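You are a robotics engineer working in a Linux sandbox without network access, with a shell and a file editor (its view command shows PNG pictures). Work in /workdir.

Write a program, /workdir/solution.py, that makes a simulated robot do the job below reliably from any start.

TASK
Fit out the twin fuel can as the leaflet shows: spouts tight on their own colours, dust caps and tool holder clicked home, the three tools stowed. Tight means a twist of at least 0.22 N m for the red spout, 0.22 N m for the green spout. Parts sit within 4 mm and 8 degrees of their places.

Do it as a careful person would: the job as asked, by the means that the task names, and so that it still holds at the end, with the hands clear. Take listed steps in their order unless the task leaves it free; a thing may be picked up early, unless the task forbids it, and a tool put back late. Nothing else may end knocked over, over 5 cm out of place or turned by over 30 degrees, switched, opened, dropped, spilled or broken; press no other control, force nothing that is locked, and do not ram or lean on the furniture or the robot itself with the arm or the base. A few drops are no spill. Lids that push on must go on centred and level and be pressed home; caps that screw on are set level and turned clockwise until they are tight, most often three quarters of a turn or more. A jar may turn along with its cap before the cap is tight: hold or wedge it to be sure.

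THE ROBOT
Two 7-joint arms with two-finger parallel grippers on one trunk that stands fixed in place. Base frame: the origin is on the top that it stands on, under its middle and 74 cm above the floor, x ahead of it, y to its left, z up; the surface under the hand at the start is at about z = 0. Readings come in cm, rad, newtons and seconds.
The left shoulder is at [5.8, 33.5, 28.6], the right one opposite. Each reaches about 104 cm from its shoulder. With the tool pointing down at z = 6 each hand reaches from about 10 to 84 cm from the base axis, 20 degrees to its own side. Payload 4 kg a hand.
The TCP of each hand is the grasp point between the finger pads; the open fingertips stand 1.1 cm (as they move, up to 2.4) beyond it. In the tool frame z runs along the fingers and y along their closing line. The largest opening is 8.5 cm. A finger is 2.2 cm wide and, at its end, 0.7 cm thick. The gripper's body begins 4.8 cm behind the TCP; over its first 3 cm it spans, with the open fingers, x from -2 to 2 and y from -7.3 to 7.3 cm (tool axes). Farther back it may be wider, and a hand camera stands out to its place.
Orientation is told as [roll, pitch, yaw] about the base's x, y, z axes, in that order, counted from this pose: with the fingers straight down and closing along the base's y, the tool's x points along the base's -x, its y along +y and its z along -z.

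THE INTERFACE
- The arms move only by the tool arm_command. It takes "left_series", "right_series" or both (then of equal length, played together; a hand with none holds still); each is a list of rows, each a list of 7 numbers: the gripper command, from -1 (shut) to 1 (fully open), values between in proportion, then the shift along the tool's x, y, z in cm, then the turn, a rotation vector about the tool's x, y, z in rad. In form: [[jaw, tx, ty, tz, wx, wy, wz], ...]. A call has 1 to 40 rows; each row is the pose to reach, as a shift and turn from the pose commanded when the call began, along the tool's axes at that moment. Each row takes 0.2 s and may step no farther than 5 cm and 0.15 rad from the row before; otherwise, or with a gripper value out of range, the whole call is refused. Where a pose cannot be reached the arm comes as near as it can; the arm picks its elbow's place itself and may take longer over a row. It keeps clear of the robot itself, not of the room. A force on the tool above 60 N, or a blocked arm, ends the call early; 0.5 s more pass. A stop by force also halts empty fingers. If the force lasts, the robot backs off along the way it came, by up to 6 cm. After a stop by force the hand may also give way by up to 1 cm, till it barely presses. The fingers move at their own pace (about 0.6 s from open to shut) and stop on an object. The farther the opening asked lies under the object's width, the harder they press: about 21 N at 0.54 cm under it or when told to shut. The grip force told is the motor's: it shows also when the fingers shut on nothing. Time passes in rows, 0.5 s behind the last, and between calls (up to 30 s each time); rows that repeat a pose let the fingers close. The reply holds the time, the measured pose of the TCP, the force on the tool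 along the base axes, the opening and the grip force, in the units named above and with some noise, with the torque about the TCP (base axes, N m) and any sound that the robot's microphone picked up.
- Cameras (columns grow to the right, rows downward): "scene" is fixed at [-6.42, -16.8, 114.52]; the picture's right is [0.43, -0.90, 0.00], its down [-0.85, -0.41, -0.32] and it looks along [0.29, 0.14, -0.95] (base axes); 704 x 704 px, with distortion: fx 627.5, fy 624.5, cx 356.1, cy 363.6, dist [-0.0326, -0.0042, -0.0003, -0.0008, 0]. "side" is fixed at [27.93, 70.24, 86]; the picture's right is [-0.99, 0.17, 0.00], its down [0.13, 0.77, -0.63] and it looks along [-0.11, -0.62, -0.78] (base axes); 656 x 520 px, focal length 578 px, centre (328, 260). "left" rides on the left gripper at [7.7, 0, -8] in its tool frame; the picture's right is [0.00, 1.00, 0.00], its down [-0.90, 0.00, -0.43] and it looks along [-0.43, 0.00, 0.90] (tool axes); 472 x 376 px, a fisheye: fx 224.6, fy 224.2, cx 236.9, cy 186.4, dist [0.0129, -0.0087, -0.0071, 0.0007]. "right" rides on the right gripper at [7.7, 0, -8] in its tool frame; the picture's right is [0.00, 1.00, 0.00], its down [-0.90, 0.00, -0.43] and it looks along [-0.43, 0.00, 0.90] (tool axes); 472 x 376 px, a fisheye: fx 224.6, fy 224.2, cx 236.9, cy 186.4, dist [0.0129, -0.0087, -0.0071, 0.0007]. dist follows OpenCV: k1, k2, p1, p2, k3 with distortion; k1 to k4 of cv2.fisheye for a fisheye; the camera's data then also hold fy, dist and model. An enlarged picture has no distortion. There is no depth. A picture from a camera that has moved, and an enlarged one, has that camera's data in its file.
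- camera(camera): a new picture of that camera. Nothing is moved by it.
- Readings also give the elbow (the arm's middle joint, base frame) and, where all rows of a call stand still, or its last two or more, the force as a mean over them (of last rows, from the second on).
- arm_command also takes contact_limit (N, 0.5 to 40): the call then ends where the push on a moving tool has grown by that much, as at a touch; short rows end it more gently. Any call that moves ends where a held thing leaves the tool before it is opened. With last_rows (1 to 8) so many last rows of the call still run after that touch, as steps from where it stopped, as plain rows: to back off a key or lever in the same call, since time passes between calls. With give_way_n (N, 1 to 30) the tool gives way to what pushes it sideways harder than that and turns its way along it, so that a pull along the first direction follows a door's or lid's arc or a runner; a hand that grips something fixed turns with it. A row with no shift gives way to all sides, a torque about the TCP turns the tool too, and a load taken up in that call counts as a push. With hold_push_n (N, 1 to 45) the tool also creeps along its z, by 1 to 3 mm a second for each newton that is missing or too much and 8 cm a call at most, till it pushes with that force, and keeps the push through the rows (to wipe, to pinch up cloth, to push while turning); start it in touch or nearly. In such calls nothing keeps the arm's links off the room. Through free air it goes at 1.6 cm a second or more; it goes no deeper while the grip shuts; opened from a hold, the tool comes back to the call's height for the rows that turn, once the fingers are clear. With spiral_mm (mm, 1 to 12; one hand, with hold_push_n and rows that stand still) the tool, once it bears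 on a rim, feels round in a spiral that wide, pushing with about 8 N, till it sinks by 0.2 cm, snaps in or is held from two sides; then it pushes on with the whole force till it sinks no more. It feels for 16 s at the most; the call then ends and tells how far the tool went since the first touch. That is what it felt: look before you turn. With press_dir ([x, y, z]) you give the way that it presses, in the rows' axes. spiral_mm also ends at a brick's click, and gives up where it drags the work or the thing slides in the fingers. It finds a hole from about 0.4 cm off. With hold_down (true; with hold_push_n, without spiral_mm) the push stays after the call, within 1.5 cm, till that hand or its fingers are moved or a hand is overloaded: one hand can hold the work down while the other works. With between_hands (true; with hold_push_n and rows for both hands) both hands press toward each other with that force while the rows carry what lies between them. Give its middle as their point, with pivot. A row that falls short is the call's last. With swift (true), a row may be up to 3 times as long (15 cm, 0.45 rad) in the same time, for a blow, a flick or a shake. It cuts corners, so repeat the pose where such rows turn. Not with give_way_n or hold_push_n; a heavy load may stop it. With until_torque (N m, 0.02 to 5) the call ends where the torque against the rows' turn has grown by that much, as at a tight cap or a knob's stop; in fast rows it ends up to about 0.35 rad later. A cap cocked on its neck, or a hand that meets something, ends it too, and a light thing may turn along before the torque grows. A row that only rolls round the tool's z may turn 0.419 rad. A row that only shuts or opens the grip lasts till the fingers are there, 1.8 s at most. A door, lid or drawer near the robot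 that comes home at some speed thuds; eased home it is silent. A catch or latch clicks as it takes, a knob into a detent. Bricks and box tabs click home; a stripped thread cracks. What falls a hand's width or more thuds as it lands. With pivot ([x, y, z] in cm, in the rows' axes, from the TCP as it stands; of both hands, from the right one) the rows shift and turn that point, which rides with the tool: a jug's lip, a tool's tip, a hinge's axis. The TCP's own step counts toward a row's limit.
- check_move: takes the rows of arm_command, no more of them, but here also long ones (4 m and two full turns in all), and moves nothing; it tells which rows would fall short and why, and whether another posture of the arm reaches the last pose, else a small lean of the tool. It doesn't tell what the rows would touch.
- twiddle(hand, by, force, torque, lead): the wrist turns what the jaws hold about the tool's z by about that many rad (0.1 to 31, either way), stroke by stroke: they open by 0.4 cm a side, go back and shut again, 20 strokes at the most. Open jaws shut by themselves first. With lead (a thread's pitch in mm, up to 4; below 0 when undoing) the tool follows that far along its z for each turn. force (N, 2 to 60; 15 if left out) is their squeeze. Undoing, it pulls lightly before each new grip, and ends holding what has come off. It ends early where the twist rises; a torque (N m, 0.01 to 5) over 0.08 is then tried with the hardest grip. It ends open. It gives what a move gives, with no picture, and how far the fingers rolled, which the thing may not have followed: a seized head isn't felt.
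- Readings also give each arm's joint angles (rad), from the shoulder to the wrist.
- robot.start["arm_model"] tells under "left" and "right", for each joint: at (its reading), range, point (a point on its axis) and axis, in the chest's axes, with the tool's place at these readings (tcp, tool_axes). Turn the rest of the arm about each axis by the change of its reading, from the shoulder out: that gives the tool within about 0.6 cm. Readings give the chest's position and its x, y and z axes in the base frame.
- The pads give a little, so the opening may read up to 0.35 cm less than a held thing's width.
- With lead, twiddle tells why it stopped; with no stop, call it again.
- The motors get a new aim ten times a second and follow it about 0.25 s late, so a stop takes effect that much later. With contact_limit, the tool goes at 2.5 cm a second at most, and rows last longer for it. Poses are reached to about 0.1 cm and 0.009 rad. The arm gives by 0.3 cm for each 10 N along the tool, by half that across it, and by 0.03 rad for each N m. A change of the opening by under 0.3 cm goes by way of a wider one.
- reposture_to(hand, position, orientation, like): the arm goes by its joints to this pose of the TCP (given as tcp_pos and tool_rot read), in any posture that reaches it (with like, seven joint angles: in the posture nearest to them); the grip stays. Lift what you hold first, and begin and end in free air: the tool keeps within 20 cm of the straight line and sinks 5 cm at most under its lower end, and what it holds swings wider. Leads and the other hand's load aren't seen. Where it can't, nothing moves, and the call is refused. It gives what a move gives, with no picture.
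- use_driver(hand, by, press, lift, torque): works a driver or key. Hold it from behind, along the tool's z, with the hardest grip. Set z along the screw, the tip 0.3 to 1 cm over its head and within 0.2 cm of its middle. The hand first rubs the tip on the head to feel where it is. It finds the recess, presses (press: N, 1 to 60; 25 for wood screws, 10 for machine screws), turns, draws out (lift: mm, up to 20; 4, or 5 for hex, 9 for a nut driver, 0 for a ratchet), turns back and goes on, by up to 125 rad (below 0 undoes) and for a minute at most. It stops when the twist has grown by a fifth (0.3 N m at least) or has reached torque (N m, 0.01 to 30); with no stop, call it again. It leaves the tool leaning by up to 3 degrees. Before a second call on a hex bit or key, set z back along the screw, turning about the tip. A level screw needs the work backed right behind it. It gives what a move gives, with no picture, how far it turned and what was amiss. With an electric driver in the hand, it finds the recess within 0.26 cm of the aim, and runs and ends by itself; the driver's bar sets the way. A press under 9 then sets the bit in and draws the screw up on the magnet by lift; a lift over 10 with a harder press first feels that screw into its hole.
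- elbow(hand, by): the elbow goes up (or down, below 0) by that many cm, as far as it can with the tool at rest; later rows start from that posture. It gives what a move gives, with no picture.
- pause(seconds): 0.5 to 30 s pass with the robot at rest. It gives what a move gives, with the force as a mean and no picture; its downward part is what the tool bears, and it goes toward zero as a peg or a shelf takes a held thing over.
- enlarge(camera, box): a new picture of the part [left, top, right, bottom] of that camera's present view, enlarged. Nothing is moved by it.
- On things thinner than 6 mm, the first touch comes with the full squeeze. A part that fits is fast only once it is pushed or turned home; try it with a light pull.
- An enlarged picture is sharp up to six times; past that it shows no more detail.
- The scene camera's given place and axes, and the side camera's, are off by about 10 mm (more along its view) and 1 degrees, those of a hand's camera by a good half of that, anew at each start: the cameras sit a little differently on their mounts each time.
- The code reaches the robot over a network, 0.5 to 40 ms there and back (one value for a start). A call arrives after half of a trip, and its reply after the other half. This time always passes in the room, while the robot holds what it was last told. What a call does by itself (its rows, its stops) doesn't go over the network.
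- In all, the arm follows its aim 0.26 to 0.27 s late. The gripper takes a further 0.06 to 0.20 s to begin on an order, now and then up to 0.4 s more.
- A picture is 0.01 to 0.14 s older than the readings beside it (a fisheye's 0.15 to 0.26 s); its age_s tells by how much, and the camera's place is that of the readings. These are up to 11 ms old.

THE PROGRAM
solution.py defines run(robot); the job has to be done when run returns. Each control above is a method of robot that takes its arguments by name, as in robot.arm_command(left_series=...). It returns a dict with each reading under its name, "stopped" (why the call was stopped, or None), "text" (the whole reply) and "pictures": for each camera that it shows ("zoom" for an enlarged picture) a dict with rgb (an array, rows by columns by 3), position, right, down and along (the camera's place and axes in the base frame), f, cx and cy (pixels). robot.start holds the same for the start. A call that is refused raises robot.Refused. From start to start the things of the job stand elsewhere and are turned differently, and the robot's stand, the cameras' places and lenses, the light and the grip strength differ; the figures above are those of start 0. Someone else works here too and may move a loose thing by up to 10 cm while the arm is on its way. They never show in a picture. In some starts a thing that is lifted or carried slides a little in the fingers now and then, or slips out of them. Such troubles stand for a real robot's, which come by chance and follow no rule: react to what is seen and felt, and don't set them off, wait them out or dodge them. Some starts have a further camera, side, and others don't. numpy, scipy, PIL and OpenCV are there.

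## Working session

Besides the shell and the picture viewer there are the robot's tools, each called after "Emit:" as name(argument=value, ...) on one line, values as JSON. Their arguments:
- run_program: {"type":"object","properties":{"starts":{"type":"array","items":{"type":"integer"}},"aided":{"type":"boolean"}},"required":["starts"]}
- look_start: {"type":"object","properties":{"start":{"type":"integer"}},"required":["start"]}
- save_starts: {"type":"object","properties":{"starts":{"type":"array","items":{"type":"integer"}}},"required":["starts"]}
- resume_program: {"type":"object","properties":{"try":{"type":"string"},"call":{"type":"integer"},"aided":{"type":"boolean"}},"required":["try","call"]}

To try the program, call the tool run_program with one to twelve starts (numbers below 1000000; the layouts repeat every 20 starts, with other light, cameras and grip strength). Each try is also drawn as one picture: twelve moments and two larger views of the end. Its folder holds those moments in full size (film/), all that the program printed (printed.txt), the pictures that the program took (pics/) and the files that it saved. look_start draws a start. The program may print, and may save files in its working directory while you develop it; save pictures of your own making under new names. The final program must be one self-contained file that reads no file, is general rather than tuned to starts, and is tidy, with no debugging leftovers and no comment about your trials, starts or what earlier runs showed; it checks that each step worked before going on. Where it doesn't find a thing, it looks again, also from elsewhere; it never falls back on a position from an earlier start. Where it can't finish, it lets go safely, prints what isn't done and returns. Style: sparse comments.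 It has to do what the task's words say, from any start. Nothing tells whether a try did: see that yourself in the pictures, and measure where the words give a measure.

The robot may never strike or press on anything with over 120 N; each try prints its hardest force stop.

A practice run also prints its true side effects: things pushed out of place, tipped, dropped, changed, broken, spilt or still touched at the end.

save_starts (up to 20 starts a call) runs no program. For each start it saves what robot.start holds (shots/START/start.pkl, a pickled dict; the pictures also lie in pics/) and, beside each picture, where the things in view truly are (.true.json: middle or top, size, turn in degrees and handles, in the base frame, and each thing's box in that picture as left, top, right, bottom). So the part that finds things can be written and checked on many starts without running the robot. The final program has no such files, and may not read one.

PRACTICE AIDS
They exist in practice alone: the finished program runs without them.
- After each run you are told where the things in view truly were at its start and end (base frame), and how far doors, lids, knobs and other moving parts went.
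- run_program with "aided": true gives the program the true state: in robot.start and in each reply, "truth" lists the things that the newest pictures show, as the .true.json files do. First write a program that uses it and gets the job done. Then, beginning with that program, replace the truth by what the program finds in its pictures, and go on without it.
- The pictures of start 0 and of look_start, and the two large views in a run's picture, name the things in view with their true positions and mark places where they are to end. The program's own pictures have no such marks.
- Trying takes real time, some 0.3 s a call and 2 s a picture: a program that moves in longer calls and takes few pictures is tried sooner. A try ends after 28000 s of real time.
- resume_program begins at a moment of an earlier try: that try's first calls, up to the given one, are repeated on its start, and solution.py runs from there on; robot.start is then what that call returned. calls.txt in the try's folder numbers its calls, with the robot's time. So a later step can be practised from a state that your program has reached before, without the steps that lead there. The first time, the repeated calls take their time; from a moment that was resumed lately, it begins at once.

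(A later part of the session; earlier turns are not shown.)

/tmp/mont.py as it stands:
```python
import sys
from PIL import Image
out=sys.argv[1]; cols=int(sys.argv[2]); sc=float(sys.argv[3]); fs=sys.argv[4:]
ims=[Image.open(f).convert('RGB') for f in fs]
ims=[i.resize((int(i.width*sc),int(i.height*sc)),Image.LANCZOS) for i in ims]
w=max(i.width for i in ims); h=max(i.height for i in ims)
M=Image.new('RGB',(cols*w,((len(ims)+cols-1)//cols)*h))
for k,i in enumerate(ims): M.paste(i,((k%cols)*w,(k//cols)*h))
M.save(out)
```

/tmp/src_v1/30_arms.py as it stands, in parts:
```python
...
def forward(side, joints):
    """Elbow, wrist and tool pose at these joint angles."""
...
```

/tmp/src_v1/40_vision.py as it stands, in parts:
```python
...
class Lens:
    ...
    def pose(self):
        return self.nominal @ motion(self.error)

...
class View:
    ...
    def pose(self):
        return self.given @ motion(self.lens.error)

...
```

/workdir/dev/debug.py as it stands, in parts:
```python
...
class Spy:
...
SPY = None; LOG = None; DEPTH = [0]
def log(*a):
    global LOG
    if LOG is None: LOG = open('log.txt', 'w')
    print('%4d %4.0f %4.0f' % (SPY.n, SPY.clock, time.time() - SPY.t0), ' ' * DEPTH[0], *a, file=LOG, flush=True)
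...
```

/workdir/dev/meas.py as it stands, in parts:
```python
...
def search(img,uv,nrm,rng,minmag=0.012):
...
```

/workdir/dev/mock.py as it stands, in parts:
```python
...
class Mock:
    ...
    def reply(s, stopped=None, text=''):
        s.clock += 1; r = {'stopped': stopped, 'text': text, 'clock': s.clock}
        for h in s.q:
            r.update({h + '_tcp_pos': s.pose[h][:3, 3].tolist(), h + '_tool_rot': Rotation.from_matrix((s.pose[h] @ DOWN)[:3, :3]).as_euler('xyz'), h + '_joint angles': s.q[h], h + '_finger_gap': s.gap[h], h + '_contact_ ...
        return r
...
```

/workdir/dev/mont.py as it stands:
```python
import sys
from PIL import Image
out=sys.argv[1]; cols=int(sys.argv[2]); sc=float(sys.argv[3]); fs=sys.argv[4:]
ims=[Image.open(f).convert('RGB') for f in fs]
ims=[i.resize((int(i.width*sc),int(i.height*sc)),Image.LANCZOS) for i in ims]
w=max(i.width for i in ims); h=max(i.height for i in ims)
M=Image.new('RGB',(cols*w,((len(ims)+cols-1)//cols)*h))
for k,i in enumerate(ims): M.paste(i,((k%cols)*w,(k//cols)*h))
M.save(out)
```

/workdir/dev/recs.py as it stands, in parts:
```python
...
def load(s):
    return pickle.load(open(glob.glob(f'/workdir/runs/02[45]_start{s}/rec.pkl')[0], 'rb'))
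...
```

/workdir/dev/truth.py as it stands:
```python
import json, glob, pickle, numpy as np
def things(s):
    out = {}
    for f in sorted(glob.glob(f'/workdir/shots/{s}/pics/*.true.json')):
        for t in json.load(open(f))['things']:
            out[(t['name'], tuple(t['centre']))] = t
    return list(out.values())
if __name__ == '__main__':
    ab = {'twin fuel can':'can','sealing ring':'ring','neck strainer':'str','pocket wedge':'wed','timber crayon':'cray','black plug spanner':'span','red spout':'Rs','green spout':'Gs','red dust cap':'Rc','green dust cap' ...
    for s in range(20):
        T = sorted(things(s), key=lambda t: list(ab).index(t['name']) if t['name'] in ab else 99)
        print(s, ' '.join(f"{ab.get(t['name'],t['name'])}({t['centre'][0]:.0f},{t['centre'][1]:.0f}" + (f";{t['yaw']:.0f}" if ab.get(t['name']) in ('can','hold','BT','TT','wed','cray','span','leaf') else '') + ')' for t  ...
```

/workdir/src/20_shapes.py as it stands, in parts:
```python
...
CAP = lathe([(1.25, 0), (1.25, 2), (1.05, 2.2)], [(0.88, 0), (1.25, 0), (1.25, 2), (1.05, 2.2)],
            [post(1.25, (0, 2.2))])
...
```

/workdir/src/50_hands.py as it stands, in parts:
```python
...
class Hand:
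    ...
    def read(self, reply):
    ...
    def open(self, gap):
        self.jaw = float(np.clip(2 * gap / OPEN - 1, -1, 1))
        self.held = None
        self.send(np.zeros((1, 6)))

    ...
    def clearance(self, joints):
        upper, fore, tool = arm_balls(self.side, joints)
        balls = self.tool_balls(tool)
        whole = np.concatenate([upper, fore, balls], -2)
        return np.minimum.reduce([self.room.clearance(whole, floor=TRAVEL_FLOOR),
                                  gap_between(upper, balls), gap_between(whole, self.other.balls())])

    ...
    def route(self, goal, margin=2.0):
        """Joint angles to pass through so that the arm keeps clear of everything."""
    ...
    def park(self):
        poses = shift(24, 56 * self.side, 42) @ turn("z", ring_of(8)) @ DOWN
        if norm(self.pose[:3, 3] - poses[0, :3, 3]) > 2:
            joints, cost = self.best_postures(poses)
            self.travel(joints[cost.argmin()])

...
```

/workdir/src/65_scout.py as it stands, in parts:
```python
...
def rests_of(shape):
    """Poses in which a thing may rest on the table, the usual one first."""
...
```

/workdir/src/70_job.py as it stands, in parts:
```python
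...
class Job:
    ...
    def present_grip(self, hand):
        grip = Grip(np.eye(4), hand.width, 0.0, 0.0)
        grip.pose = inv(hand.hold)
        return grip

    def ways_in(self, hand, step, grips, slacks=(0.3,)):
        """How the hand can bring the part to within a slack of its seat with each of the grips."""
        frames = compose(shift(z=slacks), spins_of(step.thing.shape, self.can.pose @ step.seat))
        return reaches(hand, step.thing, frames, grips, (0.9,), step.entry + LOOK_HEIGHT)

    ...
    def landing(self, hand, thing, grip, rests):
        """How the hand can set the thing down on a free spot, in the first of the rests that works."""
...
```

```bash
cd /workdir && cat > /tmp/tw.py <<'E'
import re,sys,glob
for f in sorted(glob.glob('runs/%s_start*/log.txt'%sys.argv[1])):
    print('==',f)
    mode=None; out=''
    lasty=None; cany=None
    for l in open(f):
        m=re.search(r'fit\d+ (spout of the .|can) .*true tilt \S+ yaw (\S+)',l)
        if m:
            if m[1]=='can':
                if m[2]!=cany: out+=' can:'+m[2]; cany=m[2]
            elif mode and m[2]!=lasty: out+=' sp:'+m[2]; lasty=m[2]
        if ' install ' in l and '!!' not in l:
            if out.strip() and mode: print(out)
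            out=''; mode='spout' in l; lasty=None; cany=None
        if ' run_down ' in l and '!!' not in l: out+=' |RD'; lasty=None
        if ' tighten ' in l and '!!' not in l: out+=' |TI'; lasty=None
        if ' take ' in l and mode and re.search(r'gap (4|5)\.',l): out+=' take '+re.search(r'T\[.*?\]',l)[0]+' g'+l.split()[-1]
        if ' twist ' in l: out+=' '+l.split()[4]
E
python /tmp/tw.py 030 | cut -c1-260 | grep -v "^ can:[-0-9.]* sp:[-0-9.]* |RD sp:[-0-9.]* |TI sp:[-0-9.]*$" | head -40
```

```text
== runs/030_start61/log.txt
 sp:-163.0 sp:-121.0 can:30.0 |RD sp:-121.0 |TI sp:-124.0 take T[-0.18  0.25 -0.24] g34.0 0.16 0.01 0.23 0.45 can:29.0 sp:-130.0
 sp:6.0 sp:-8.0 can:29.0 |RD sp:-7.0 |TI sp:-9.0 take T[ 0.06  0.1  -0.14] g34.0 0.05 0.20 0.05 0.31 -0.01 0.41 0.12 0.07 0.12 0.09 -0.07 0.31 0.41 0.07 can:13.0 sp:-32.0
== runs/030_start62/log.txt
== runs/030_start63/log.txt
 sp:137.0 sp:132.0 can:115.0 |RD sp:133.0 |TI sp:127.0 take T[-0.14  0.15  0.04] g32.5 0.35 0.39 0.49 sp:124.0
 sp:-6.0 sp:-7.0 sp:-43.0 can:115.0 |RD sp:-43.0 |TI sp:-44.0 take T[0.26 0.25 0.16] g32.4 0.10 0.27 0.35 0.42 can:113.0 sp:-51.0
== runs/030_start65/log.txt
 sp:162.0 sp:161.0 sp:135.0 can:32.0 |RD sp:136.0 |TI sp:133.0 take T[-0.09 -0.03  0.13] g20.8 0.25 0.31 0.36 0.26 0.45 can:30.0 sp:125.0
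 sp:-105.0 sp:-104.0 sp:-86.0 can:30.0 |RD sp:-86.0 |TI sp:-91.0
 can:29.0 sp:-91.0 |RD sp:-91.0 |TI sp:-91.0 take T[ 0.2   0.14 -0.07] g20.6 0.19 0.21 0.20 0.19 0.22 0.22 0.20 0.22 0.24 0.33 0.32 0.14 0.44 can:28.0 sp:-95.0
== runs/030_start68/log.txt
 sp:-126.0 sp:140.0 can:137.0 |RD sp:140.0 |TI sp:137.0
 can:138.0 sp:137.0 |RD sp:137.0 |TI sp:139.0 take T[ 0.17 -0.17  0.1 ] g30.6 0.33 0.24 0.44 sp:135.0
 sp:-84.0 sp:-82.0 sp:-125.0 can:138.0 |RD sp:-124.0 |TI sp:-130.0 take T[-0.04 -0.11  0.04] g31.9 0.29 0.32 0.02 0.38 0.49 can:133.0 sp:-137.0
== runs/030_start72/log.txt
 sp:-112.0 sp:158.0 can:87.0 |RD sp:158.0 |TI sp:161.0 take T[-0.02  0.04 -0.01] g23.5 -0.01 0.09 0.18 0.18 0.28 0.24 0.41 0.42 0.28 0.48 can:82.0 sp:145.0
 sp:118.0 sp:-128.0 can:82.0 |RD sp:-128.0 |TI sp:-130.0
== runs/030_start73/log.txt
 sp:123.0 sp:85.0 can:88.0 |RD sp:85.0 |TI sp:85.0 take T[0.07 0.02 0.04] g30.0 0.19 0.18 0.10 0.42 0.45 can:87.0 sp:77.0
 sp:132.0 sp:98.0 can:87.0 |RD sp:97.0 |TI sp:97.0 take T[0.03 0.03 0.11] g31.1 0.13 0.19 0.17 0.42 0.20 0.26 0.07 0.36 0.37 0.42 can:78.0 sp:81.0
== runs/030_start78/log.txt
 sp:31.0 sp:-21.0 can:-83.0 |RD sp:-21.0 |TI sp:-36.0 take T[0.06 0.04 0.07] g20.7 0.16 0.18 0.21 0.40 0.51 can:-84.0 sp:-43.0
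 sp:-24.0 sp:-57.0 can:-84.0 |RD sp:-56.0 |TI sp:-60.0 take T[-0.1  -0.05  0.26] g20.7 0.27 0.36 0.37 0.34 0.44 can:-85.0 sp:-65.0
```

```bash
cd /workdir && sed -n 300,331p runs/030_start72/log.txt | cut -c1-190; sed -n 324,364p runs/030_start65/log.txt | cut -c1-210
```

```text
 512  883 1851    roll -> None l [53.87 15.16 24.8 ] tilt 0 F[-0.4 -0.2  0. ] T[ 0.    0.   -0.02] gap 3.63 q7 -2.05
 518  888 1859    take l [53.99 15.12 25.02] tilt 0 F[0.15 0.08 0.5 ] T[ 0.   -0.06  0.  ] gap 2.38 q7 -2.06 held [53.98 15.13 17.41] tilt 0.1 grip 23.8
 520  896 1887     arm_command ['stopped in row 34 (left hand): the torque grew by the amount asked; the commanded pose is now the measured one']
 520  896 1887    roll -> stopped in row 34 (left hand): the torqu l [53.98 15.09 24.82] tilt 0 F[-0.5 -0.9  0.9] T[-0.05  0.01 -0.04] gap 2.36 q7 0.74 held [54.   15.07 17.21] tilt 0.0
 523  901 1893    let_go left
 523  901 1893   tighten spout of the green side
 529  910 1905     fit132 spout of the g v1 sup 0.91 n 160 mid [53.99 15.17 22.37] tilt 0.1  moved 0.11 err [-0.01  0.07 -0.03] true tilt 0 yaw -130.0
 529  910 1905    confirm FAILED spout of the green side
 529  910 1905    !! tighten the spout of the green side is not where it was
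 529  910 1905   !! install the spout of the green side is not where it was
 529  910 1905  SNAP 529 spout of the green side
 529  910 1905  install spout of the green side
 529  910 1905   locate spout of the green side
 529  910 1905    inspect can
 536  920 1920      fit133 can v2 sup 0.75 n 1894 mid [53.59  5.92 10.8 ] tilt 0.0 x 82 z 42 moved 0.08 err [0.16 0.01 0.55] true tilt 0 yaw 81.0
 536  920 1921    inspect spout of the green side
 543  933 1936      fit134 spout of the g v2 sup 0.85 n 468 mid [54.01 15.17 22.39] tilt 0.3  moved 0.06 err [ 0.01  0.07 -0.01] true tilt 0 yaw -130.0
 543  933 1936   sits True [-0.02  0.   -0.01] rot [-0.23  0.11 -0.  ]
 543  933 1936   run_down spout of the green side
 548  941 1945     fit135 spout of the g v1 sup 0.82 n 217 mid [53.98 15.17 22.36] tilt 0.4  moved 0.05 err [-0.02  0.07 -0.04] true tilt 0 yaw -130.0
 548  941 1945     fit136 spout of the g v1 sup 0.81 n 216 mid [53.98 15.18 22.34] tilt 0.4  moved 0.01 err [-0.02  0.08 -0.06] true tilt 0 yaw -130.0
 551  944 1950     fit137 spout of the g v1 sup 0.84 n 228 mid [53.99 15.21 22.29] tilt 0.4  moved 0.06 err [-0.01  0.11 -0.11] true tilt 0 yaw -130.0
 551  944 1950     fit138 spout of the g v2 sup 0.85 n 444 mid [53.98 15.19 22.31] tilt 0.4  moved 0.02 err [-0.02  0.09 -0.09] true tilt 0 yaw -130.0
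 559  953 1960    take l [53.96 15.29 24.92] tilt 0 F[0.28 0.24 0.  ] T[0.   0.01 0.02] gap 2.44 q7 1.23 held [53.97 15.17 17.32] tilt 0.1 grip 23.8
 561  955 1965     arm_command ['stopped in row 2 (left hand): the torque grew by the amount asked; the commanded pose is now the measured one']
 561  955 1965    roll -> stopped in row 2 (left hand): the torque l [53.94 15.23 24.87] tilt 0 F[-0.2  0.9 -0.1] T[ 0.    0.   -0.19] gap 2.44 q7 1.27 held [53.93 15.11 17.27] tilt 0.1
 564  959 1969    let_go left
 564  959 1969   tighten spout of the green side
 569  966 1979     fit139 spout of the g v1 sup 0.90 n 160 mid [53.98 15.18 22.33] tilt 0.1  moved 0.10 err [ 0.08 -0.02 -0.07] true tilt 0 yaw -132.0
 569  966 1979    confirm FAILED spout of the green side
 569  966 1979    !! tighten the spout of the green side is not where it was
 569  966 1979   !! install the spout of the green side is not where it was
 566  924 1923   locate dust cap of the red side
 566  924 1923   fetch dust cap of the red side
 566  924 1928    choose right lean 0 w 2.5 open 4.5 cost 0.4
 574  950 1953     fit135 dust cap of th v1 sup 0.87 n 97 mid [22.23 32.17  1.6 ] tilt 0.1  moved 0.09 err [ 0.03 -0.13  0.  ] true tilt 0 yaw -90.0
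 574  950 1954     fit136 dust cap of th v1 sup 0.87 n 97 mid [22.23 32.17  1.6 ] tilt 0.1  moved 0.00 err [ 0.03 -0.13 -0.  ] true tilt 0 yaw -90.0
 577  953 1958     fit137 dust cap of th v1 sup 0.89 n 97 mid [22.22 32.18  1.59] tilt 0.1  moved 0.02 err [ 0.02 -0.12 -0.01] true tilt 0 yaw -90.0
 577  953 1958     fit138 dust cap of th v2 sup 0.93 n 194 mid [22.22 32.17  1.56] tilt 0.1  moved 0.03 err [ 0.02 -0.13 -0.04] true tilt 0 yaw -90.0
 585  961 1967    take r [22.21 32.17  3.25] tilt 0 F[-0.18  0.58  1.46] T[-0.02 -0.01 -0.05] gap 2.46 q7 -0.48 held [22.2  32.19  0.5 ] tilt 0.5 grip 20.6
 588  966 1975     fit139 dust cap of th v1 sup 0.51 n 82 mid [22.24 32.08 13.45] tilt 7.0  moved 0.06 err [ 0.04 -0.02 -0.05] true tilt 23 yaw -84.0
 588  966 1975     fit140 dust cap of th v1 sup 0.80 n 74 mid [22.17 32.01 13.45] tilt 22.9  moved 0.12 err [-0.03 -0.09 -0.05] true tilt 23 yaw -84.0
 588  966 1975    feel [-0.53  0.02  2.7 ] r [22.22 32.11 15.14] tilt 0 F[-0.25 -0.05 -2.09] T[-0.04  0.19 -0.03] gap 2.43 q7 -0.45 held [21.93 31.66 12.44] tilt 22.9
 588  966 1976   bring right dust cap of the red side .
 592  973 1992     fit141 dust cap of th v1 sup 0.32 n 76 mid [15.21  6.76 32.93] tilt 0.5  moved 0.07 err [ 0.01 -0.04  0.03] true tilt 41 yaw -18.0
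 592  973 1992     fit142 dust cap of th v1 sup 0.46 n 74 mid [15.03  7.18 32.47] tilt 0.8  moved 0.63 err [-0.17  0.38 -0.43] true tilt 41 yaw -18.0
 592  973 1992     !! feel the dust cap of the red side is not seen in the fingers
 592  973 1992    !! bring the dust cap of the red side is not seen in the fingers
 592  973 1992   !! install the dust cap of the red side is not seen in the fingers
 592  973 1992  SNAP 592 dust cap of the red side
 592  973 1992  install dust cap of the red side
 592  973 1992   bring right dust cap of the red side .
 596  976 2000     fit143 dust cap of th v1 sup 0.41 n 77 mid [15.18  6.7  33.39] tilt 3.0  moved 0.39 err [-0.02  0.    0.39] true tilt 41 yaw -17.0
 596  976 2000     fit144 dust cap of th v1 sup 0.46 n 74 mid [14.96  7.07 32.57] tilt 0.9  moved 0.67 err [-0.24  0.37 -0.43] true tilt 41 yaw -17.0
 596  976 2000     !! feel the dust cap of the red side is not seen in the fingers
 596  976 2000    !! bring the dust cap of the red side is not seen in the fingers
 596  976 2000   !! install the dust cap of the red side is not seen in the fingers
 596  976 2000  SNAP 596 dust cap of the red side
 596  976 2000  install dust cap of the red side
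 596  976 2000   bring right dust cap of the red side .
 600  979 2006     fit145 dust cap of th v1 sup 0.49 n 71 mid [15.23  6.86 33.35] tilt 5.3  moved 0.36 err [-0.07  0.16  0.35] true tilt 41 yaw -18.0
 600  979 2006     fit146 dust cap of th v1 sup 0.45 n 74 mid [15.06  7.11 32.59] tilt 2.6  moved 0.67 err [-0.24  0.41 -0.41] true tilt 41 yaw -18.0
 600  979 2006     !! feel the dust cap of the red side is not seen in the fingers
 600  979 2006    !! bring the dust cap of the red side is not seen in the fingers
 600  979 2006   !! install the dust cap of the red side is not seen in the fingers
 600  979 2006  SNAP 600 dust cap of the red side
 600  979 2006  install dust cap of the red side
 600  979 2006   set_down right dust cap of the red side
 601  982 2015    reposture_to ['stops so far: 1, the hardest at 75 N', 'stopped (right hand): the force on the tool passed its limit at 75 N (the readings are from after the stop); the commanded pose is now th
 601  982 2015    !! set_down the dust cap of the red side left the fingers
 601  982 2015   !! install the dust cap of the red side left the fingers
 602  984 2018  arm_command ['heard: thud', 'stops so far: 1, the hardest at 75 N']
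 602  984 2018  SNAP 602 dust cap of the red side
```

```bash
cd /workdir && sed -n 596,606p runs/030_start65/calls.txt | cut -c1-330; ls runs/030_start65/film; grep -E "feel" runs/030_start6[58]/log.txt | cut -c18-190 | tail -32
```

```text
596 976.0 s enlarge
597 977.2 s reposture_to
598 977.9 s arm_command
599 979.0 s pause
600 979.0 s enlarge
601 982.0 s reposture_to
602 983.9 s arm_command
603 987.4 s reposture_to
604 988.4 s pause
605 988.4 s enlarge
606 990.8 s reposture_to
00_0s.png
01_40s.png
02_112s.png
03_197s.png
04_277s.png
05_395s.png
06_619s.png
07_847s.png
08_1044s.png
09_1229s.png
10_1517s.png
11_1694s.png
log.txt: 237  401  932    feel [-0.02 -0.01  4.89] r [38.28 14.81 25.36] tilt 0 F[-0.24 -0.09 -0.01] T[-0.02  0.01  0.02] gap 3.75 q7 -0.61 held [38.23 14.79 20.47] tilt 0.1
log.txt: 271  450 1016    feel [-4.22 -0.06  8.05] r [15.12 39.17 20.82] tilt 31 F[-0.2   0.17 -0.63] T[ 0.01  0.   -0.01] gap 2.43 q7 1.35 held [14.68 39.33 11.75] tilt 0.2
log.txt: 276  456 1029    feel [-4.12 -0.02  7.98] r [51.48  1.76 33.56] tilt 30 F[-0.08  0.05 -0.49] T[ 0.   -0.02  0.  ] gap 2.4 q7 0.74 held [51.7   2.2  24.59] tilt 0.6
log.txt: 282  462 1047    feel [-4.11 -0.01  8.01] r [51.44  1.84 30.13] tilt 30 F[ 0.1  -0.19 -0.28] T[ 0.01 -0.01  0.01] gap 2.4 q7 0.78 held [51.65  2.22 21.13] tilt 0.2
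log.txt: 443  767 1483    feel [ 0.13 -0.19  7.87] l [47.6  36.49 19.94] tilt 1 F[-0.08  0.37 -0.52] T[ 0.03  0.01 -0.02] gap 2.36 q7 -0.75 held [47.71 36.7  12.07] tilt 0.6
log.txt: 448  772 1492    feel [ 0.12 -0.12  7.92] l [38.01 14.45 32.41] tilt 1 F[-0.01  0.17 -0.47] T[0.   0.02 0.02] gap 2.36 q7 -0.57 held [38.12 14.48 24.48] tilt 0.7
log.txt: 454  777 1507    feel [ 0.12 -0.17  7.97] l [37.81 14.46 29.07] tilt 1 F[ 0.29 -0.04 -0.71] T[-0.03  0.   -0.08] gap 2.36 q7 -0.59 held [37.88 14.56 21.1 ] tilt 0.3
log.txt: 580  993 1967    feel [ 0.28 -0.03  2.89] r [26.36 19.52 14.77] tilt 15 F[ 0.2   0.27 -0.13] T[ 0.   -0.01 -0.01] gap 2.49 q7 0.01 held [26.25 19.04 11.91] tilt 0.4
log.txt: 585 1003 1983    feel [ 0.28 -0.02  2.84] r [50.04  1.14 34.8 ] tilt 15 F[ 0.09 -0.01  0.18] T[0.03 0.01 0.02] gap 2.49 q7 2.11 held [50.52  1.12 31.99] tilt 0.9
log.txt: 590 1008 1997    feel [0.3  0.   2.82] r [50.07  1.04 31.37] tilt 14 F[ 0.33 -0.03 -0.22] T[0.   0.   0.03] gap 2.49 q7 2.10 held [50.48  1.03 28.56] tilt 0.3
log.txt: 622 1062 2078    feel [-0.05 -0.07  2.76] l [55.19 32.3  14.9 ] tilt 0 F[-0.05  0.16  0.09] T[0.   0.   0.02] gap 2.41 q7 -0.57 held [55.13 32.36 12.14] tilt 0.1
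log.txt: 626 1066 2088    feel [-0.04 -0.07  2.79] l [38.05 14.38 34.62] tilt 0 F[ 0.04  0.07 -0.08] T[ 0.06 -0.02 -0.01] gap 2.41 q7 -1.00 held [38.   14.45 31.83] tilt 0.1
log.txt: 631 1072 2104    feel [-0.03 -0.06  2.78] l [37.92 14.5  31.52] tilt 1 F[-0.05 -0.03  0.14] T[0.01 0.   0.  ] gap 2.41 q7 -1.02 held [37.89 14.58 28.74] tilt 0.5
log.txt: 677 1154 2239    feel [-2.97  0.   10.25] l [ 46.23 -17.83  22.57] tilt 0 F[ 0.11  0.05 -0.91] T[0.06 0.   0.01] gap 3.21 q7 -2.60 held [ 46.25 -20.85  12.33] tilt 
log.txt: 684 1168 2267    feel [-3.07  0.08 10.29] l [53.26 12.25 29.87] tilt 1 F[ 0.03 -0.01 -0.76] T[-0.04 -0.04  0.  ] gap 3.21 q7 0.17 held [51.13 14.51 19.59] tilt 0.3
log.txt: 690 1173 2285    feel [-3.06  0.03 10.3 ] l [53.31 12.14 26.75] tilt 1 F[-0.18 -0.14 -0.6 ] T[-0.03  0.   -0.04] gap 3.21 q7 0.16 held [51.22 14.43 16.46] tilt 0.3
log.txt: 733 1249 2421    feel [ 5.72 -0.03 -0.25] r [ 29.56 -26.04  15.21] tilt 21 F[-0.04  0.14 -0.68] T[ 0.05 -0.03  0.02] gap 5.21 q7 -0.53 held [ 34.99 -26.02  13.41] t
log.txt: 739 1265 2453    feel [ 5.76  0.03 -0.27] r [37.98  7.2  36.74] tilt 61 F[ 0.1  -0.04 -0.3 ] T[ 0.   -0.02  0.03] gap 5.21 q7 -1.28 held [37.96  4.19 31.82] tilt 43
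log.txt: 756 1286 2490    feel [ 0.11  0.   11.38] l [37.84 11.98 39.87] tilt 44 F[-0.01  0.01  0.04] T[ 0.01  0.01 -0.01] gap 2.2 q7 -0.01 held [37.96  4.1  31.65] tilt 43.
log.txt: 762 1294 2505    feel [-0.16 -0.03 11.79] l [51.46 14.36 34.2 ] tilt 1 F[ 0.02 -0.21 -0.26] T[ 0.01  0.01 -0.01] gap 2.2 q7 0.21 held [51.28 14.59 22.41] tilt 1.8
log.txt: 768 1301 2524    feel [-0.19 -0.01 11.94] l [51.2  14.34 31.33] tilt 1 F[ 0.24 -0.26 -0.26] T[-0.01  0.02 -0.05] gap 2.2 q7 0.20 held [51.25 14.39 19.38] tilt 0.5
log.txt: 810 1376 2641    feel [-5.13  0.    2.99] r [ 29.61 -19.79  15.5 ] tilt 15 F[ 0.09  0.08 -0.68] T[-0.03  0.02 -0.02] gap 1.57 q7 -0.73 held [ 23.89 -19.76  13.91] t
log.txt: 816 1394 2676    feel [-5.01 -0.01  2.96] r [36.88  7.43 36.83] tilt 49 F[ 0.25  0.17 -0.35] T[0.   0.01 0.01] gap 1.53 q7 -0.93 held [37.98  4.39 32.  ] tilt 43.2
log.txt: 836 1418 2723    feel [-0.03 -0.04 11.04] l [37.93 12.05 40.12] tilt 43 F[-0.02  0.02  0.12] T[0.02 0.04 0.03] gap 1.55 q7 -0.79 held [37.89  4.52 32.05] tilt 43.9
log.txt: 842 1427 2742    feel [ 0.29 -0.01 11.22] l [48.12 17.63 33.83] tilt 1 F[-0.01  0.17 -0.44] T[-0.02  0.    0.  ] gap 1.55 q7 0.21 held [48.5  17.3  22.62] tilt 2.1
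log.txt: 848 1432 2758    feel [ 0.27  0.01 11.24] l [48.29 17.75 30.71] tilt 1 F[ 0.09  0.01 -0.26] T[ 0.01  0.   -0.02] gap 1.55 q7 0.19 held [48.32 17.77 19.46] tilt 0.3
log.txt: 895 1513 2889    feel [ 5.   -0.02 -2.51] r [ 33.87 -13.15  15.7 ] tilt 12 F[ 0.19 -0.05 -1.29] T[-0.01 -0.09  0.  ] gap 0.8 q7 -0.39 held [ 39.27 -13.19  17.18] ti
log.txt: 902 1530 2918    feel [ 2.3   0.02 -4.15] r [42.54 -8.43 36.72] tilt 84 F[ 0.07 -0.14 -0.99] T[-0.06  0.02  0.  ] gap 0.8 q7 -0.65 held [ 42.52 -12.79  34.85] tilt 
log.txt: 923 1558 2967    feel [ 2.52  0.03 -4.25] r [42.59 -7.96 35.33] tilt 106 F[ 0.19  0.14 -1.08] T[-0.1  -0.01  0.  ] gap 0.8 q7 -0.25 held [ 42.58 -11.38  31.76] tilt
log.txt: 945 1588 3016    feel [ 2.6   0.05 -5.57] r [42.61 -7.88 35.52] tilt 105 F[-0.21  0.   -1.28] T[-0.06  0.   -0.04] gap 0.8 q7 -0.27 held [ 42.64 -12.6   31.58] tilt
log.txt: 969 1622 3075    feel [ 2.58  0.04 -5.53] r [42.6  -6.97 36.26] tilt 109 F[-0.26  0.06 -1.42] T[-0.08  0.01  0.  ] gap 0.8 q7 -0.21 held [ 42.6  -11.36  32.02] tilt
log.txt: 988 1649 3121    feel [ 2.62  0.04 -5.57] r [42.67 -6.98 36.25] tilt 109 F[ 0.2   0.22 -1.27] T[-0.1  -0.04 -0.03] gap 0.8 q7 -0.22 held [ 42.64 -11.39  31.95] tilt
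```

View /workdir/runs/030_start65/film.png

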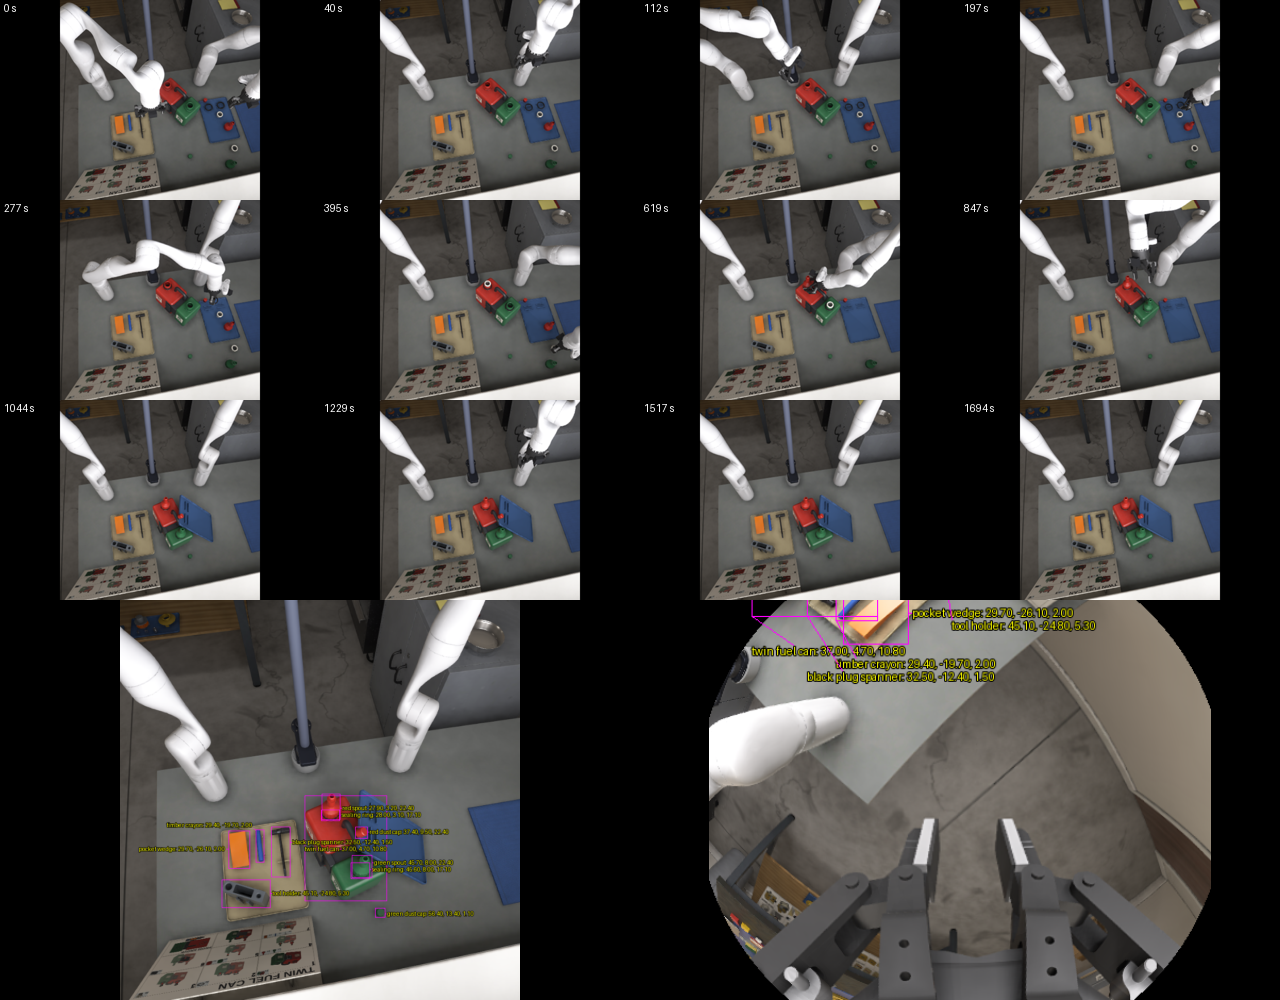

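```bash
cd /workdir && cat dev/mock.py | head -80; ls runs/030_start65/pics | tail -n +150 | head -40 | tr '\n' ' '; ls runs/030_start65/snaps
```

```text
"""kinematic mock: checks the program's logic and its routes offline"""
import sys, glob, pickle, time, os
sys.path.insert(0, '/workdir/dev')
import truth
src = ''.join(open(p).read() + '\n' for p in sorted(glob.glob('/workdir/src/*.py')) + ['/workdir/dev/debug.py', '/workdir/dev/world.py'])
tmp = '/tmp/mock_src_%d.py' % os.getpid(); open(tmp, 'w').write(src); exec(compile(src, tmp, 'exec'))
class Mock:
    class Refused(Exception): pass
    def __init__(s, start):
        s.start = pickle.load(open(f'/workdir/shots/{start}/start.pkl', 'rb')); s.clock = 0
        s.q = {h: np.array(s.start[h + '_joint angles']) for h in ('left', 'right')}
        s.pose = {h: forward(s.side(h), s.q[h])[2] for h in s.q}; s.gap = {h: 8.5 for h in s.q}; s.turned = 0; s.twist = 0; s.worst = 9
    def side(s, h): return 1 if h == 'left' else -1
    def reply(s, stopped=None, text=''):
        s.clock += 1; r = {'stopped': stopped, 'text': text, 'clock': s.clock}
        for h in s.q:
            r.update({h + '_tcp_pos': s.pose[h][:3, 3].tolist(), h + '_tool_rot': Rotation.from_matrix((s.pose[h] @ DOWN)[:3, :3]).as_euler('xyz'), h + '_joint angles': s.q[h], h + '_finger_gap': s.gap[h], h + '_contact_force': [0, 0, 0], h + '_torque': [0, 0, s.twist]})
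        return r
    def pause(s, seconds): return s.reply()
    def reposture_to(s, hand, position, orientation, like):
        s.q[hand] = np.array(like); s.pose[hand] = forward(s.side(hand), s.q[hand])[2]; return s.reply()
    def ik(s, h, goal):
        q = s.q[h].copy()
        for _ in range(30):
            p = forward(s.side(h), q)[2]; e = vector_of(inv(p) @ goal) * [1, 1, 1, 20, 20, 20]
            if norm(e) < 0.01: break
            ps = forward(s.side(h), q + 1e-4 * np.eye(7))[2]
            J = np.array([vector_of(inv(p) @ x) for x in ps]).T / 1e-4 * np.array([1, 1, 1, 20, 20, 20])[:, None]
            W = np.diag([1, 1, 1, 1, 1, 1, 400.0] if norm(e[:5]) < 0.3 else np.ones(7))
            q = np.clip(q + W @ J.T @ np.linalg.solve(J @ W @ J.T + 0.5 * np.eye(6), e), JOINT_LOW, JOINT_HIGH)
        s.q[h] = q; s.pose[h] = goal
        return norm(e) < 0.3
    def arm_command(s, left_series=None, right_series=None, **o):
        h = 'left' if left_series else 'right'; rows = np.array(left_series or right_series); assert len(rows) <= 40
        d = np.diff(np.vstack([np.zeros(7), rows]), axis=0)
        assert norm(d[:, 1:4], axis=1).max() <= 5 and (norm(d[:, 4:], axis=1).max() <= 0.15 or not rows[:, 1:6].any() and np.abs(d[:, 6]).max() < 0.419), d
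        hand = s.job.hands[h == 'right']; p0 = s.pose[h]; jaw = rows[0, 0]
        s.twist = 0.45 * (o.get('hold_push_n') == 8 and rows[:, 4:].any())
        if jaw > -1: s.gap[h] = (jaw + 1) / 2 * 8.5
        elif not hand.held: s.gap[h] = s.width
        step = s.step
        for row in rows:
            goal = p0 @ motion(row[1:])
            if o.get('until_torque'):
                s.turned += 0.15
                if hand.held: goal = shift(z=-(hand.held_pose()[2, 3] - 17.4) * 0.5) @ goal
                if s.turned > 19: s.turned = 0; return s.reply('torque')
            if o.get('contact_limit') and hand.held is step.thing and (goal @ hand.hold)[2, 3] < step.seat[2, 3] + (0.9 if step.thing.shape is SPOUT else 0.05) < (p0 @ hand.hold)[2, 3] + 0.5: return s.reply('touch')
            if not s.ik(h, goal): return s.reply(None, 'out of reach')
        return s.reply(None, 'heard: click' if o.get('hold_push_n', 0) > 11 else '')
class FakeFit:
    def __init__(s, room, thing, views, pose, *a, **k): s.pose, s.support, s.count, s.doubt = pose, 0.9, 200, np.zeros(6)
def play(start):
    global SPY, Fit, favourite, LOG
    os.makedirs(f'/tmp/mock/{start}', exist_ok=True); os.chdir(f'/tmp/mock/{start}'); LOG = None
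    m = Mock(start); SPY = Spy(m); job = m.job = Job(SPY); ts = truth.things(start); m.step = job.steps[0]
    real = Job(Mock(start)); set_truth(real, ts); where = {t.name: t.pose for t in real.room.things}
    Fit = FakeFit; favourite = lambda room, thing, views, poses, step: poses[len(poses) // 2]
    class V: lens = None
    Hand.picture = lambda self, points: V()
    def identify(thing, views, *a): thing.put(where[thing.name]); return thing.pose is not None
    job.scout.identify = identify; job.scout.coloured = lambda *a: True
    def furniture(wall, leaflet, views):
        job.scout.stand(job.hands[0], np.array([66.0, 12, 20]), grid([40, 36], [12], [50])); wall.put(where['wall']); leaflet.put(where['leaflet'])
        if os.environ.get('MORE'): job.scout.wide_views(MORE_STATIONS)
    job.scout.find_furniture = furniture
    for n in ('take', 'install'):
        def wrapped(*a, n=n, f=getattr(job, n)):
            if n == 'take': m.width = a[2].width
            else: m.step = a[0]
            return f(*a)
        setattr(job, n, wrapped)
    for t in ('blue tray',):
        if where[t] is None: where[t] = shift(where['sealing ring of the red side'][0, 3] + 8.9, (where['sealing ring of the red side'][1, 3] + where['sealing ring of the green side'][1, 3]) / 2, 0) @ FACING
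    t0 = time.time(); print('---', start, flush=True); job.run(); print('   calls', SPY.n, '%.0f s' % (time.time() - t0), flush=True)
if __name__ == '__main__':
    for s in sys.argv[1:]: play(int(s))
266_zoom.png 267_zoom.json 267_zoom.png 268_zoom.json 268_zoom.png 272_zoom.json 272_zoom.png 273_zoom.json 273_zoom.png 274_zoom.json 274_zoom.png 285_zoom.json 285_zoom.png 286_zoom.json 286_zoom.png 292_zoom.json 292_zoom.png 295_zoom.json 295_zoom.png 306_zoom.json 306_zoom.png 307_zoom.json 307_zoom.png 313_zoom.json 313_zoom.png 314_zoom.json 314_zoom.png 315_zoom.json 315_zoom.png 316_zoom.json 316_zoom.png 319_zoom.json 319_zoom.png 320_zoom.json 320_zoom.png 321_zoom.json 321_zoom.png 322_zoom.json 322_zoom.png 338_zoom.json 126.pkl
168.pkl
214.pkl
253.pkl
380.pkl
501.pkl
566.pkl
592.pkl
596.pkl
600.pkl
602.pkl
676.pkl
751.pkl
80.pkl
826.pkl
```

```bash
cd /workdir && export OMP_NUM_THREADS=1 OPENBLAS_NUM_THREADS=1 && cat > /tmp/r65.py <<'E'
import sys; sys.argv=['x']
exec(open('/workdir/dev/mock.py').read().split("if __name__")[0])
os.makedirs('/tmp/r65',exist_ok=True); os.chdir('/tmp/r65')
m=Mock(5); SPY=Spy(m); job=m.job=Job(SPY); m.step=job.steps[6]
things,hands,home=pickle.load(open('/workdir/runs/030_start65/snaps/600.pkl','rb'))
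by={t.name:t for t in job.room.things}
for n,t in by.items():
    t.pose,t.seat,t.last_place=things[n]
    if t.seat is not None: job.can.riders.append(t)
for h in job.hands:
    h.lens.error,h.lens.nominal,h.jaw,held,h.hold,h.width=hands[h.name]; h.held=by.get(held)
L,R=job.hands; R.gap=2.43; m.gap['right']=2.43
L.park()
st=job.steps[6]
print(R.hold)
way,=job.ways_in(R,st,[job.present_grip(R)],(0.3,0.65)); print(way.joints, way.pose[:3,3])
m.q['right']=way.joints; m.pose['right']=forward(-1,way.joints)[2]; R.read(m.reply())
print(R.pose)
reach=job.landing(R,st.thing,job.present_grip(R),rests_of(CAP)); print(reach.joints, reach.pose)
for q in R.route(reach.joints): print('via',q,forward(-1,q)[2][:3,3])
E
python /tmp/r65.py; ls runs/030_start65/pics | grep -E "^(59|60|61)" | tr '\n' ' '; python -c "
import json;print(json.load(open('/workdir/runs/030_start65/pics/$(ls runs/030_start65/pics | grep -E '^60.*json' | head -1)')))"
```

```text
[[ 0.24  0.89  0.39 -0.53]
 [ 0.97 -0.26  0.    0.02]
 [ 0.1   0.37 -0.92  2.7 ]
 [ 0.    0.    0.    1.  ]]
[ 1.06  0.33  0.    1.39 -0.35  1.61  2.06] [15.78  6.63 29.2 ]
[[-0.92  0.04 -0.39 15.78]
 [ 0.03  1.    0.02  6.63]
 [ 0.39  0.   -0.92 35.25]
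 [ 0.    0.    0.    1.  ]]
[ 0.52  0.95 -0.42  1.    0.13  1.58  2.55] [[-0.89 -0.26 -0.37 42.54]
 [-0.24  0.97 -0.1   4.12]
 [ 0.39  0.   -0.92  3.  ]
 [ 0.    0.    0.    1.  ]]
via [ 0.7   0.82 -0.33  1.19  0.15  1.63  2.44] [34.45  1.48 17.6 ]
via [ 0.52  0.95 -0.42  1.    0.13  1.58  2.55] [42.54  4.12 15.  ]
590_zoom.json 590_zoom.png 612_zoom.json 612_zoom.png 613_zoom.json 613_zoom.png Traceback (most recent call last):
  File "<string>", line 2, in <module>
    import json;print(json.load(open('/workdir/runs/030_start65/pics/')))
                                ~~~~^^^^^^^^^^^^^^^^^^^^^^^^^^^^^^^^^^^
IsADirectoryError: [Errno 21] Is a directory: '/workdir/runs/030_start65/pics/'
```

```bash
cd /workdir && python dev/mont.py /tmp/m.png 2 1 runs/030_start65/film/07_847s.png runs/030_start65/film/08_1044s.png; grep -n -E "REFUSED|reposture" runs/030_start*/log.txt | cut -c1-220 | head; cat >> /tmp/r65.py <<'E'
print(job.can.pose, [r.name for r in job.can.riders], job.unseen.pose)
for q in np.linspace(R.joints,R.route(reach.joints)[0],8): print(forward(-1,q)[2][:3,3], R.clearance(q[None]))
E
python /tmp/r65.py | tail -13
```

```text
runs/030_start61/log.txt:442: 743 1186 2450    REFUSED reposture_to it found no way there; nothing moved
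runs/030_start61/log.txt:443: 744 1188 2454    REFUSED reposture_to it found no way there; nothing moved
runs/030_start61/log.txt:479: 799 1305 2676    REFUSED reposture_to it found no way there; nothing moved
runs/030_start63/log.txt:450: 748 1248 2479    REFUSED reposture_to it found no way there; nothing moved
runs/030_start65/log.txt:360: 601  982 2015    reposture_to ['stops so far: 1, the hardest at 75 N', 'stopped (right hand): the force on the tool passed its limit at 75 N (the readings are from after the stop); the comma
runs/030_start65/log.txt:368: 603  987 2021     reposture_to ['stops so far: 1, the hardest at 75 N']
runs/030_start65/log.txt:370: 606  991 2026     reposture_to ['stops so far: 1, the hardest at 75 N']
runs/030_start65/log.txt:372: 609  998 2035     reposture_to ['stops so far: 1, the hardest at 75 N']
runs/030_start65/log.txt:373: 610 1004 2041     reposture_to ['stops so far: 1, the hardest at 75 N']
runs/030_start65/log.txt:375: 613 1008 2046     reposture_to ['stops so far: 1, the hardest at 75 N']
via [ 0.52  0.95 -0.42  1.    0.13  1.58  2.55] [42.54  4.12 15.  ]
[[ 0.88 -0.47  0.   23.35]
 [ 0.47  0.88  0.   10.97]
 [-0.    0.    1.    0.  ]
 [ 0.    0.    0.    1.  ]] ['sealing ring of the red side', 'sealing ring of the green side', 'strainer of the red side', 'strainer of the green side', 'spout of the red side', 'spout of the green side'] None
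[15.78  6.63 35.25] [3.99]
[16.4   5.46 34.66] [3.88]
[17.02  4.27 34.14] [3.78]
[17.63  3.06 33.69] [3.68]
[18.24  1.85 33.32] [3.59]
[18.83  0.63 33.02] [3.5]
[19.42 -0.59 32.78] [3.41]
[20.   -1.81 32.62] [3.33]
```

View /tmp/m.png

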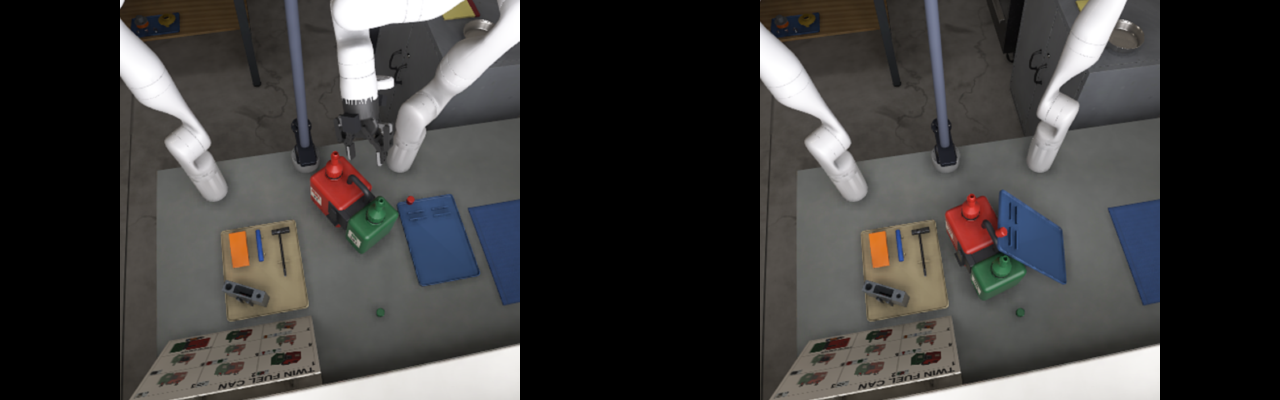

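```bash
cd /workdir && cd runs/030_start65 && python ../../dev/mont.py /tmp/m.png 3 1 fits/135.jpg fits/137.jpg fits/140.jpg fits/141.jpg  pics/589_zoom.png pics/590_zoom.png 2>&1 | tail -1; ls pics | grep -E "^5[5-9].*png" | tr '\n' ' '
```

```text
FileNotFoundError: [Errno 2] No such file or directory: 'pics/589_zoom.png'
552_zoom.png 556_zoom.png 559_zoom.png 564_zoom.png 567_zoom.png 586_zoom.png 590_zoom.png 
```

```bash
cd /workdir && cd runs/030_start65 && python ../../dev/mont.py /tmp/m.png 4 1 fits/135.jpg fits/137.jpg fits/140.jpg fits/141.jpg
```

```text
(no output)
```

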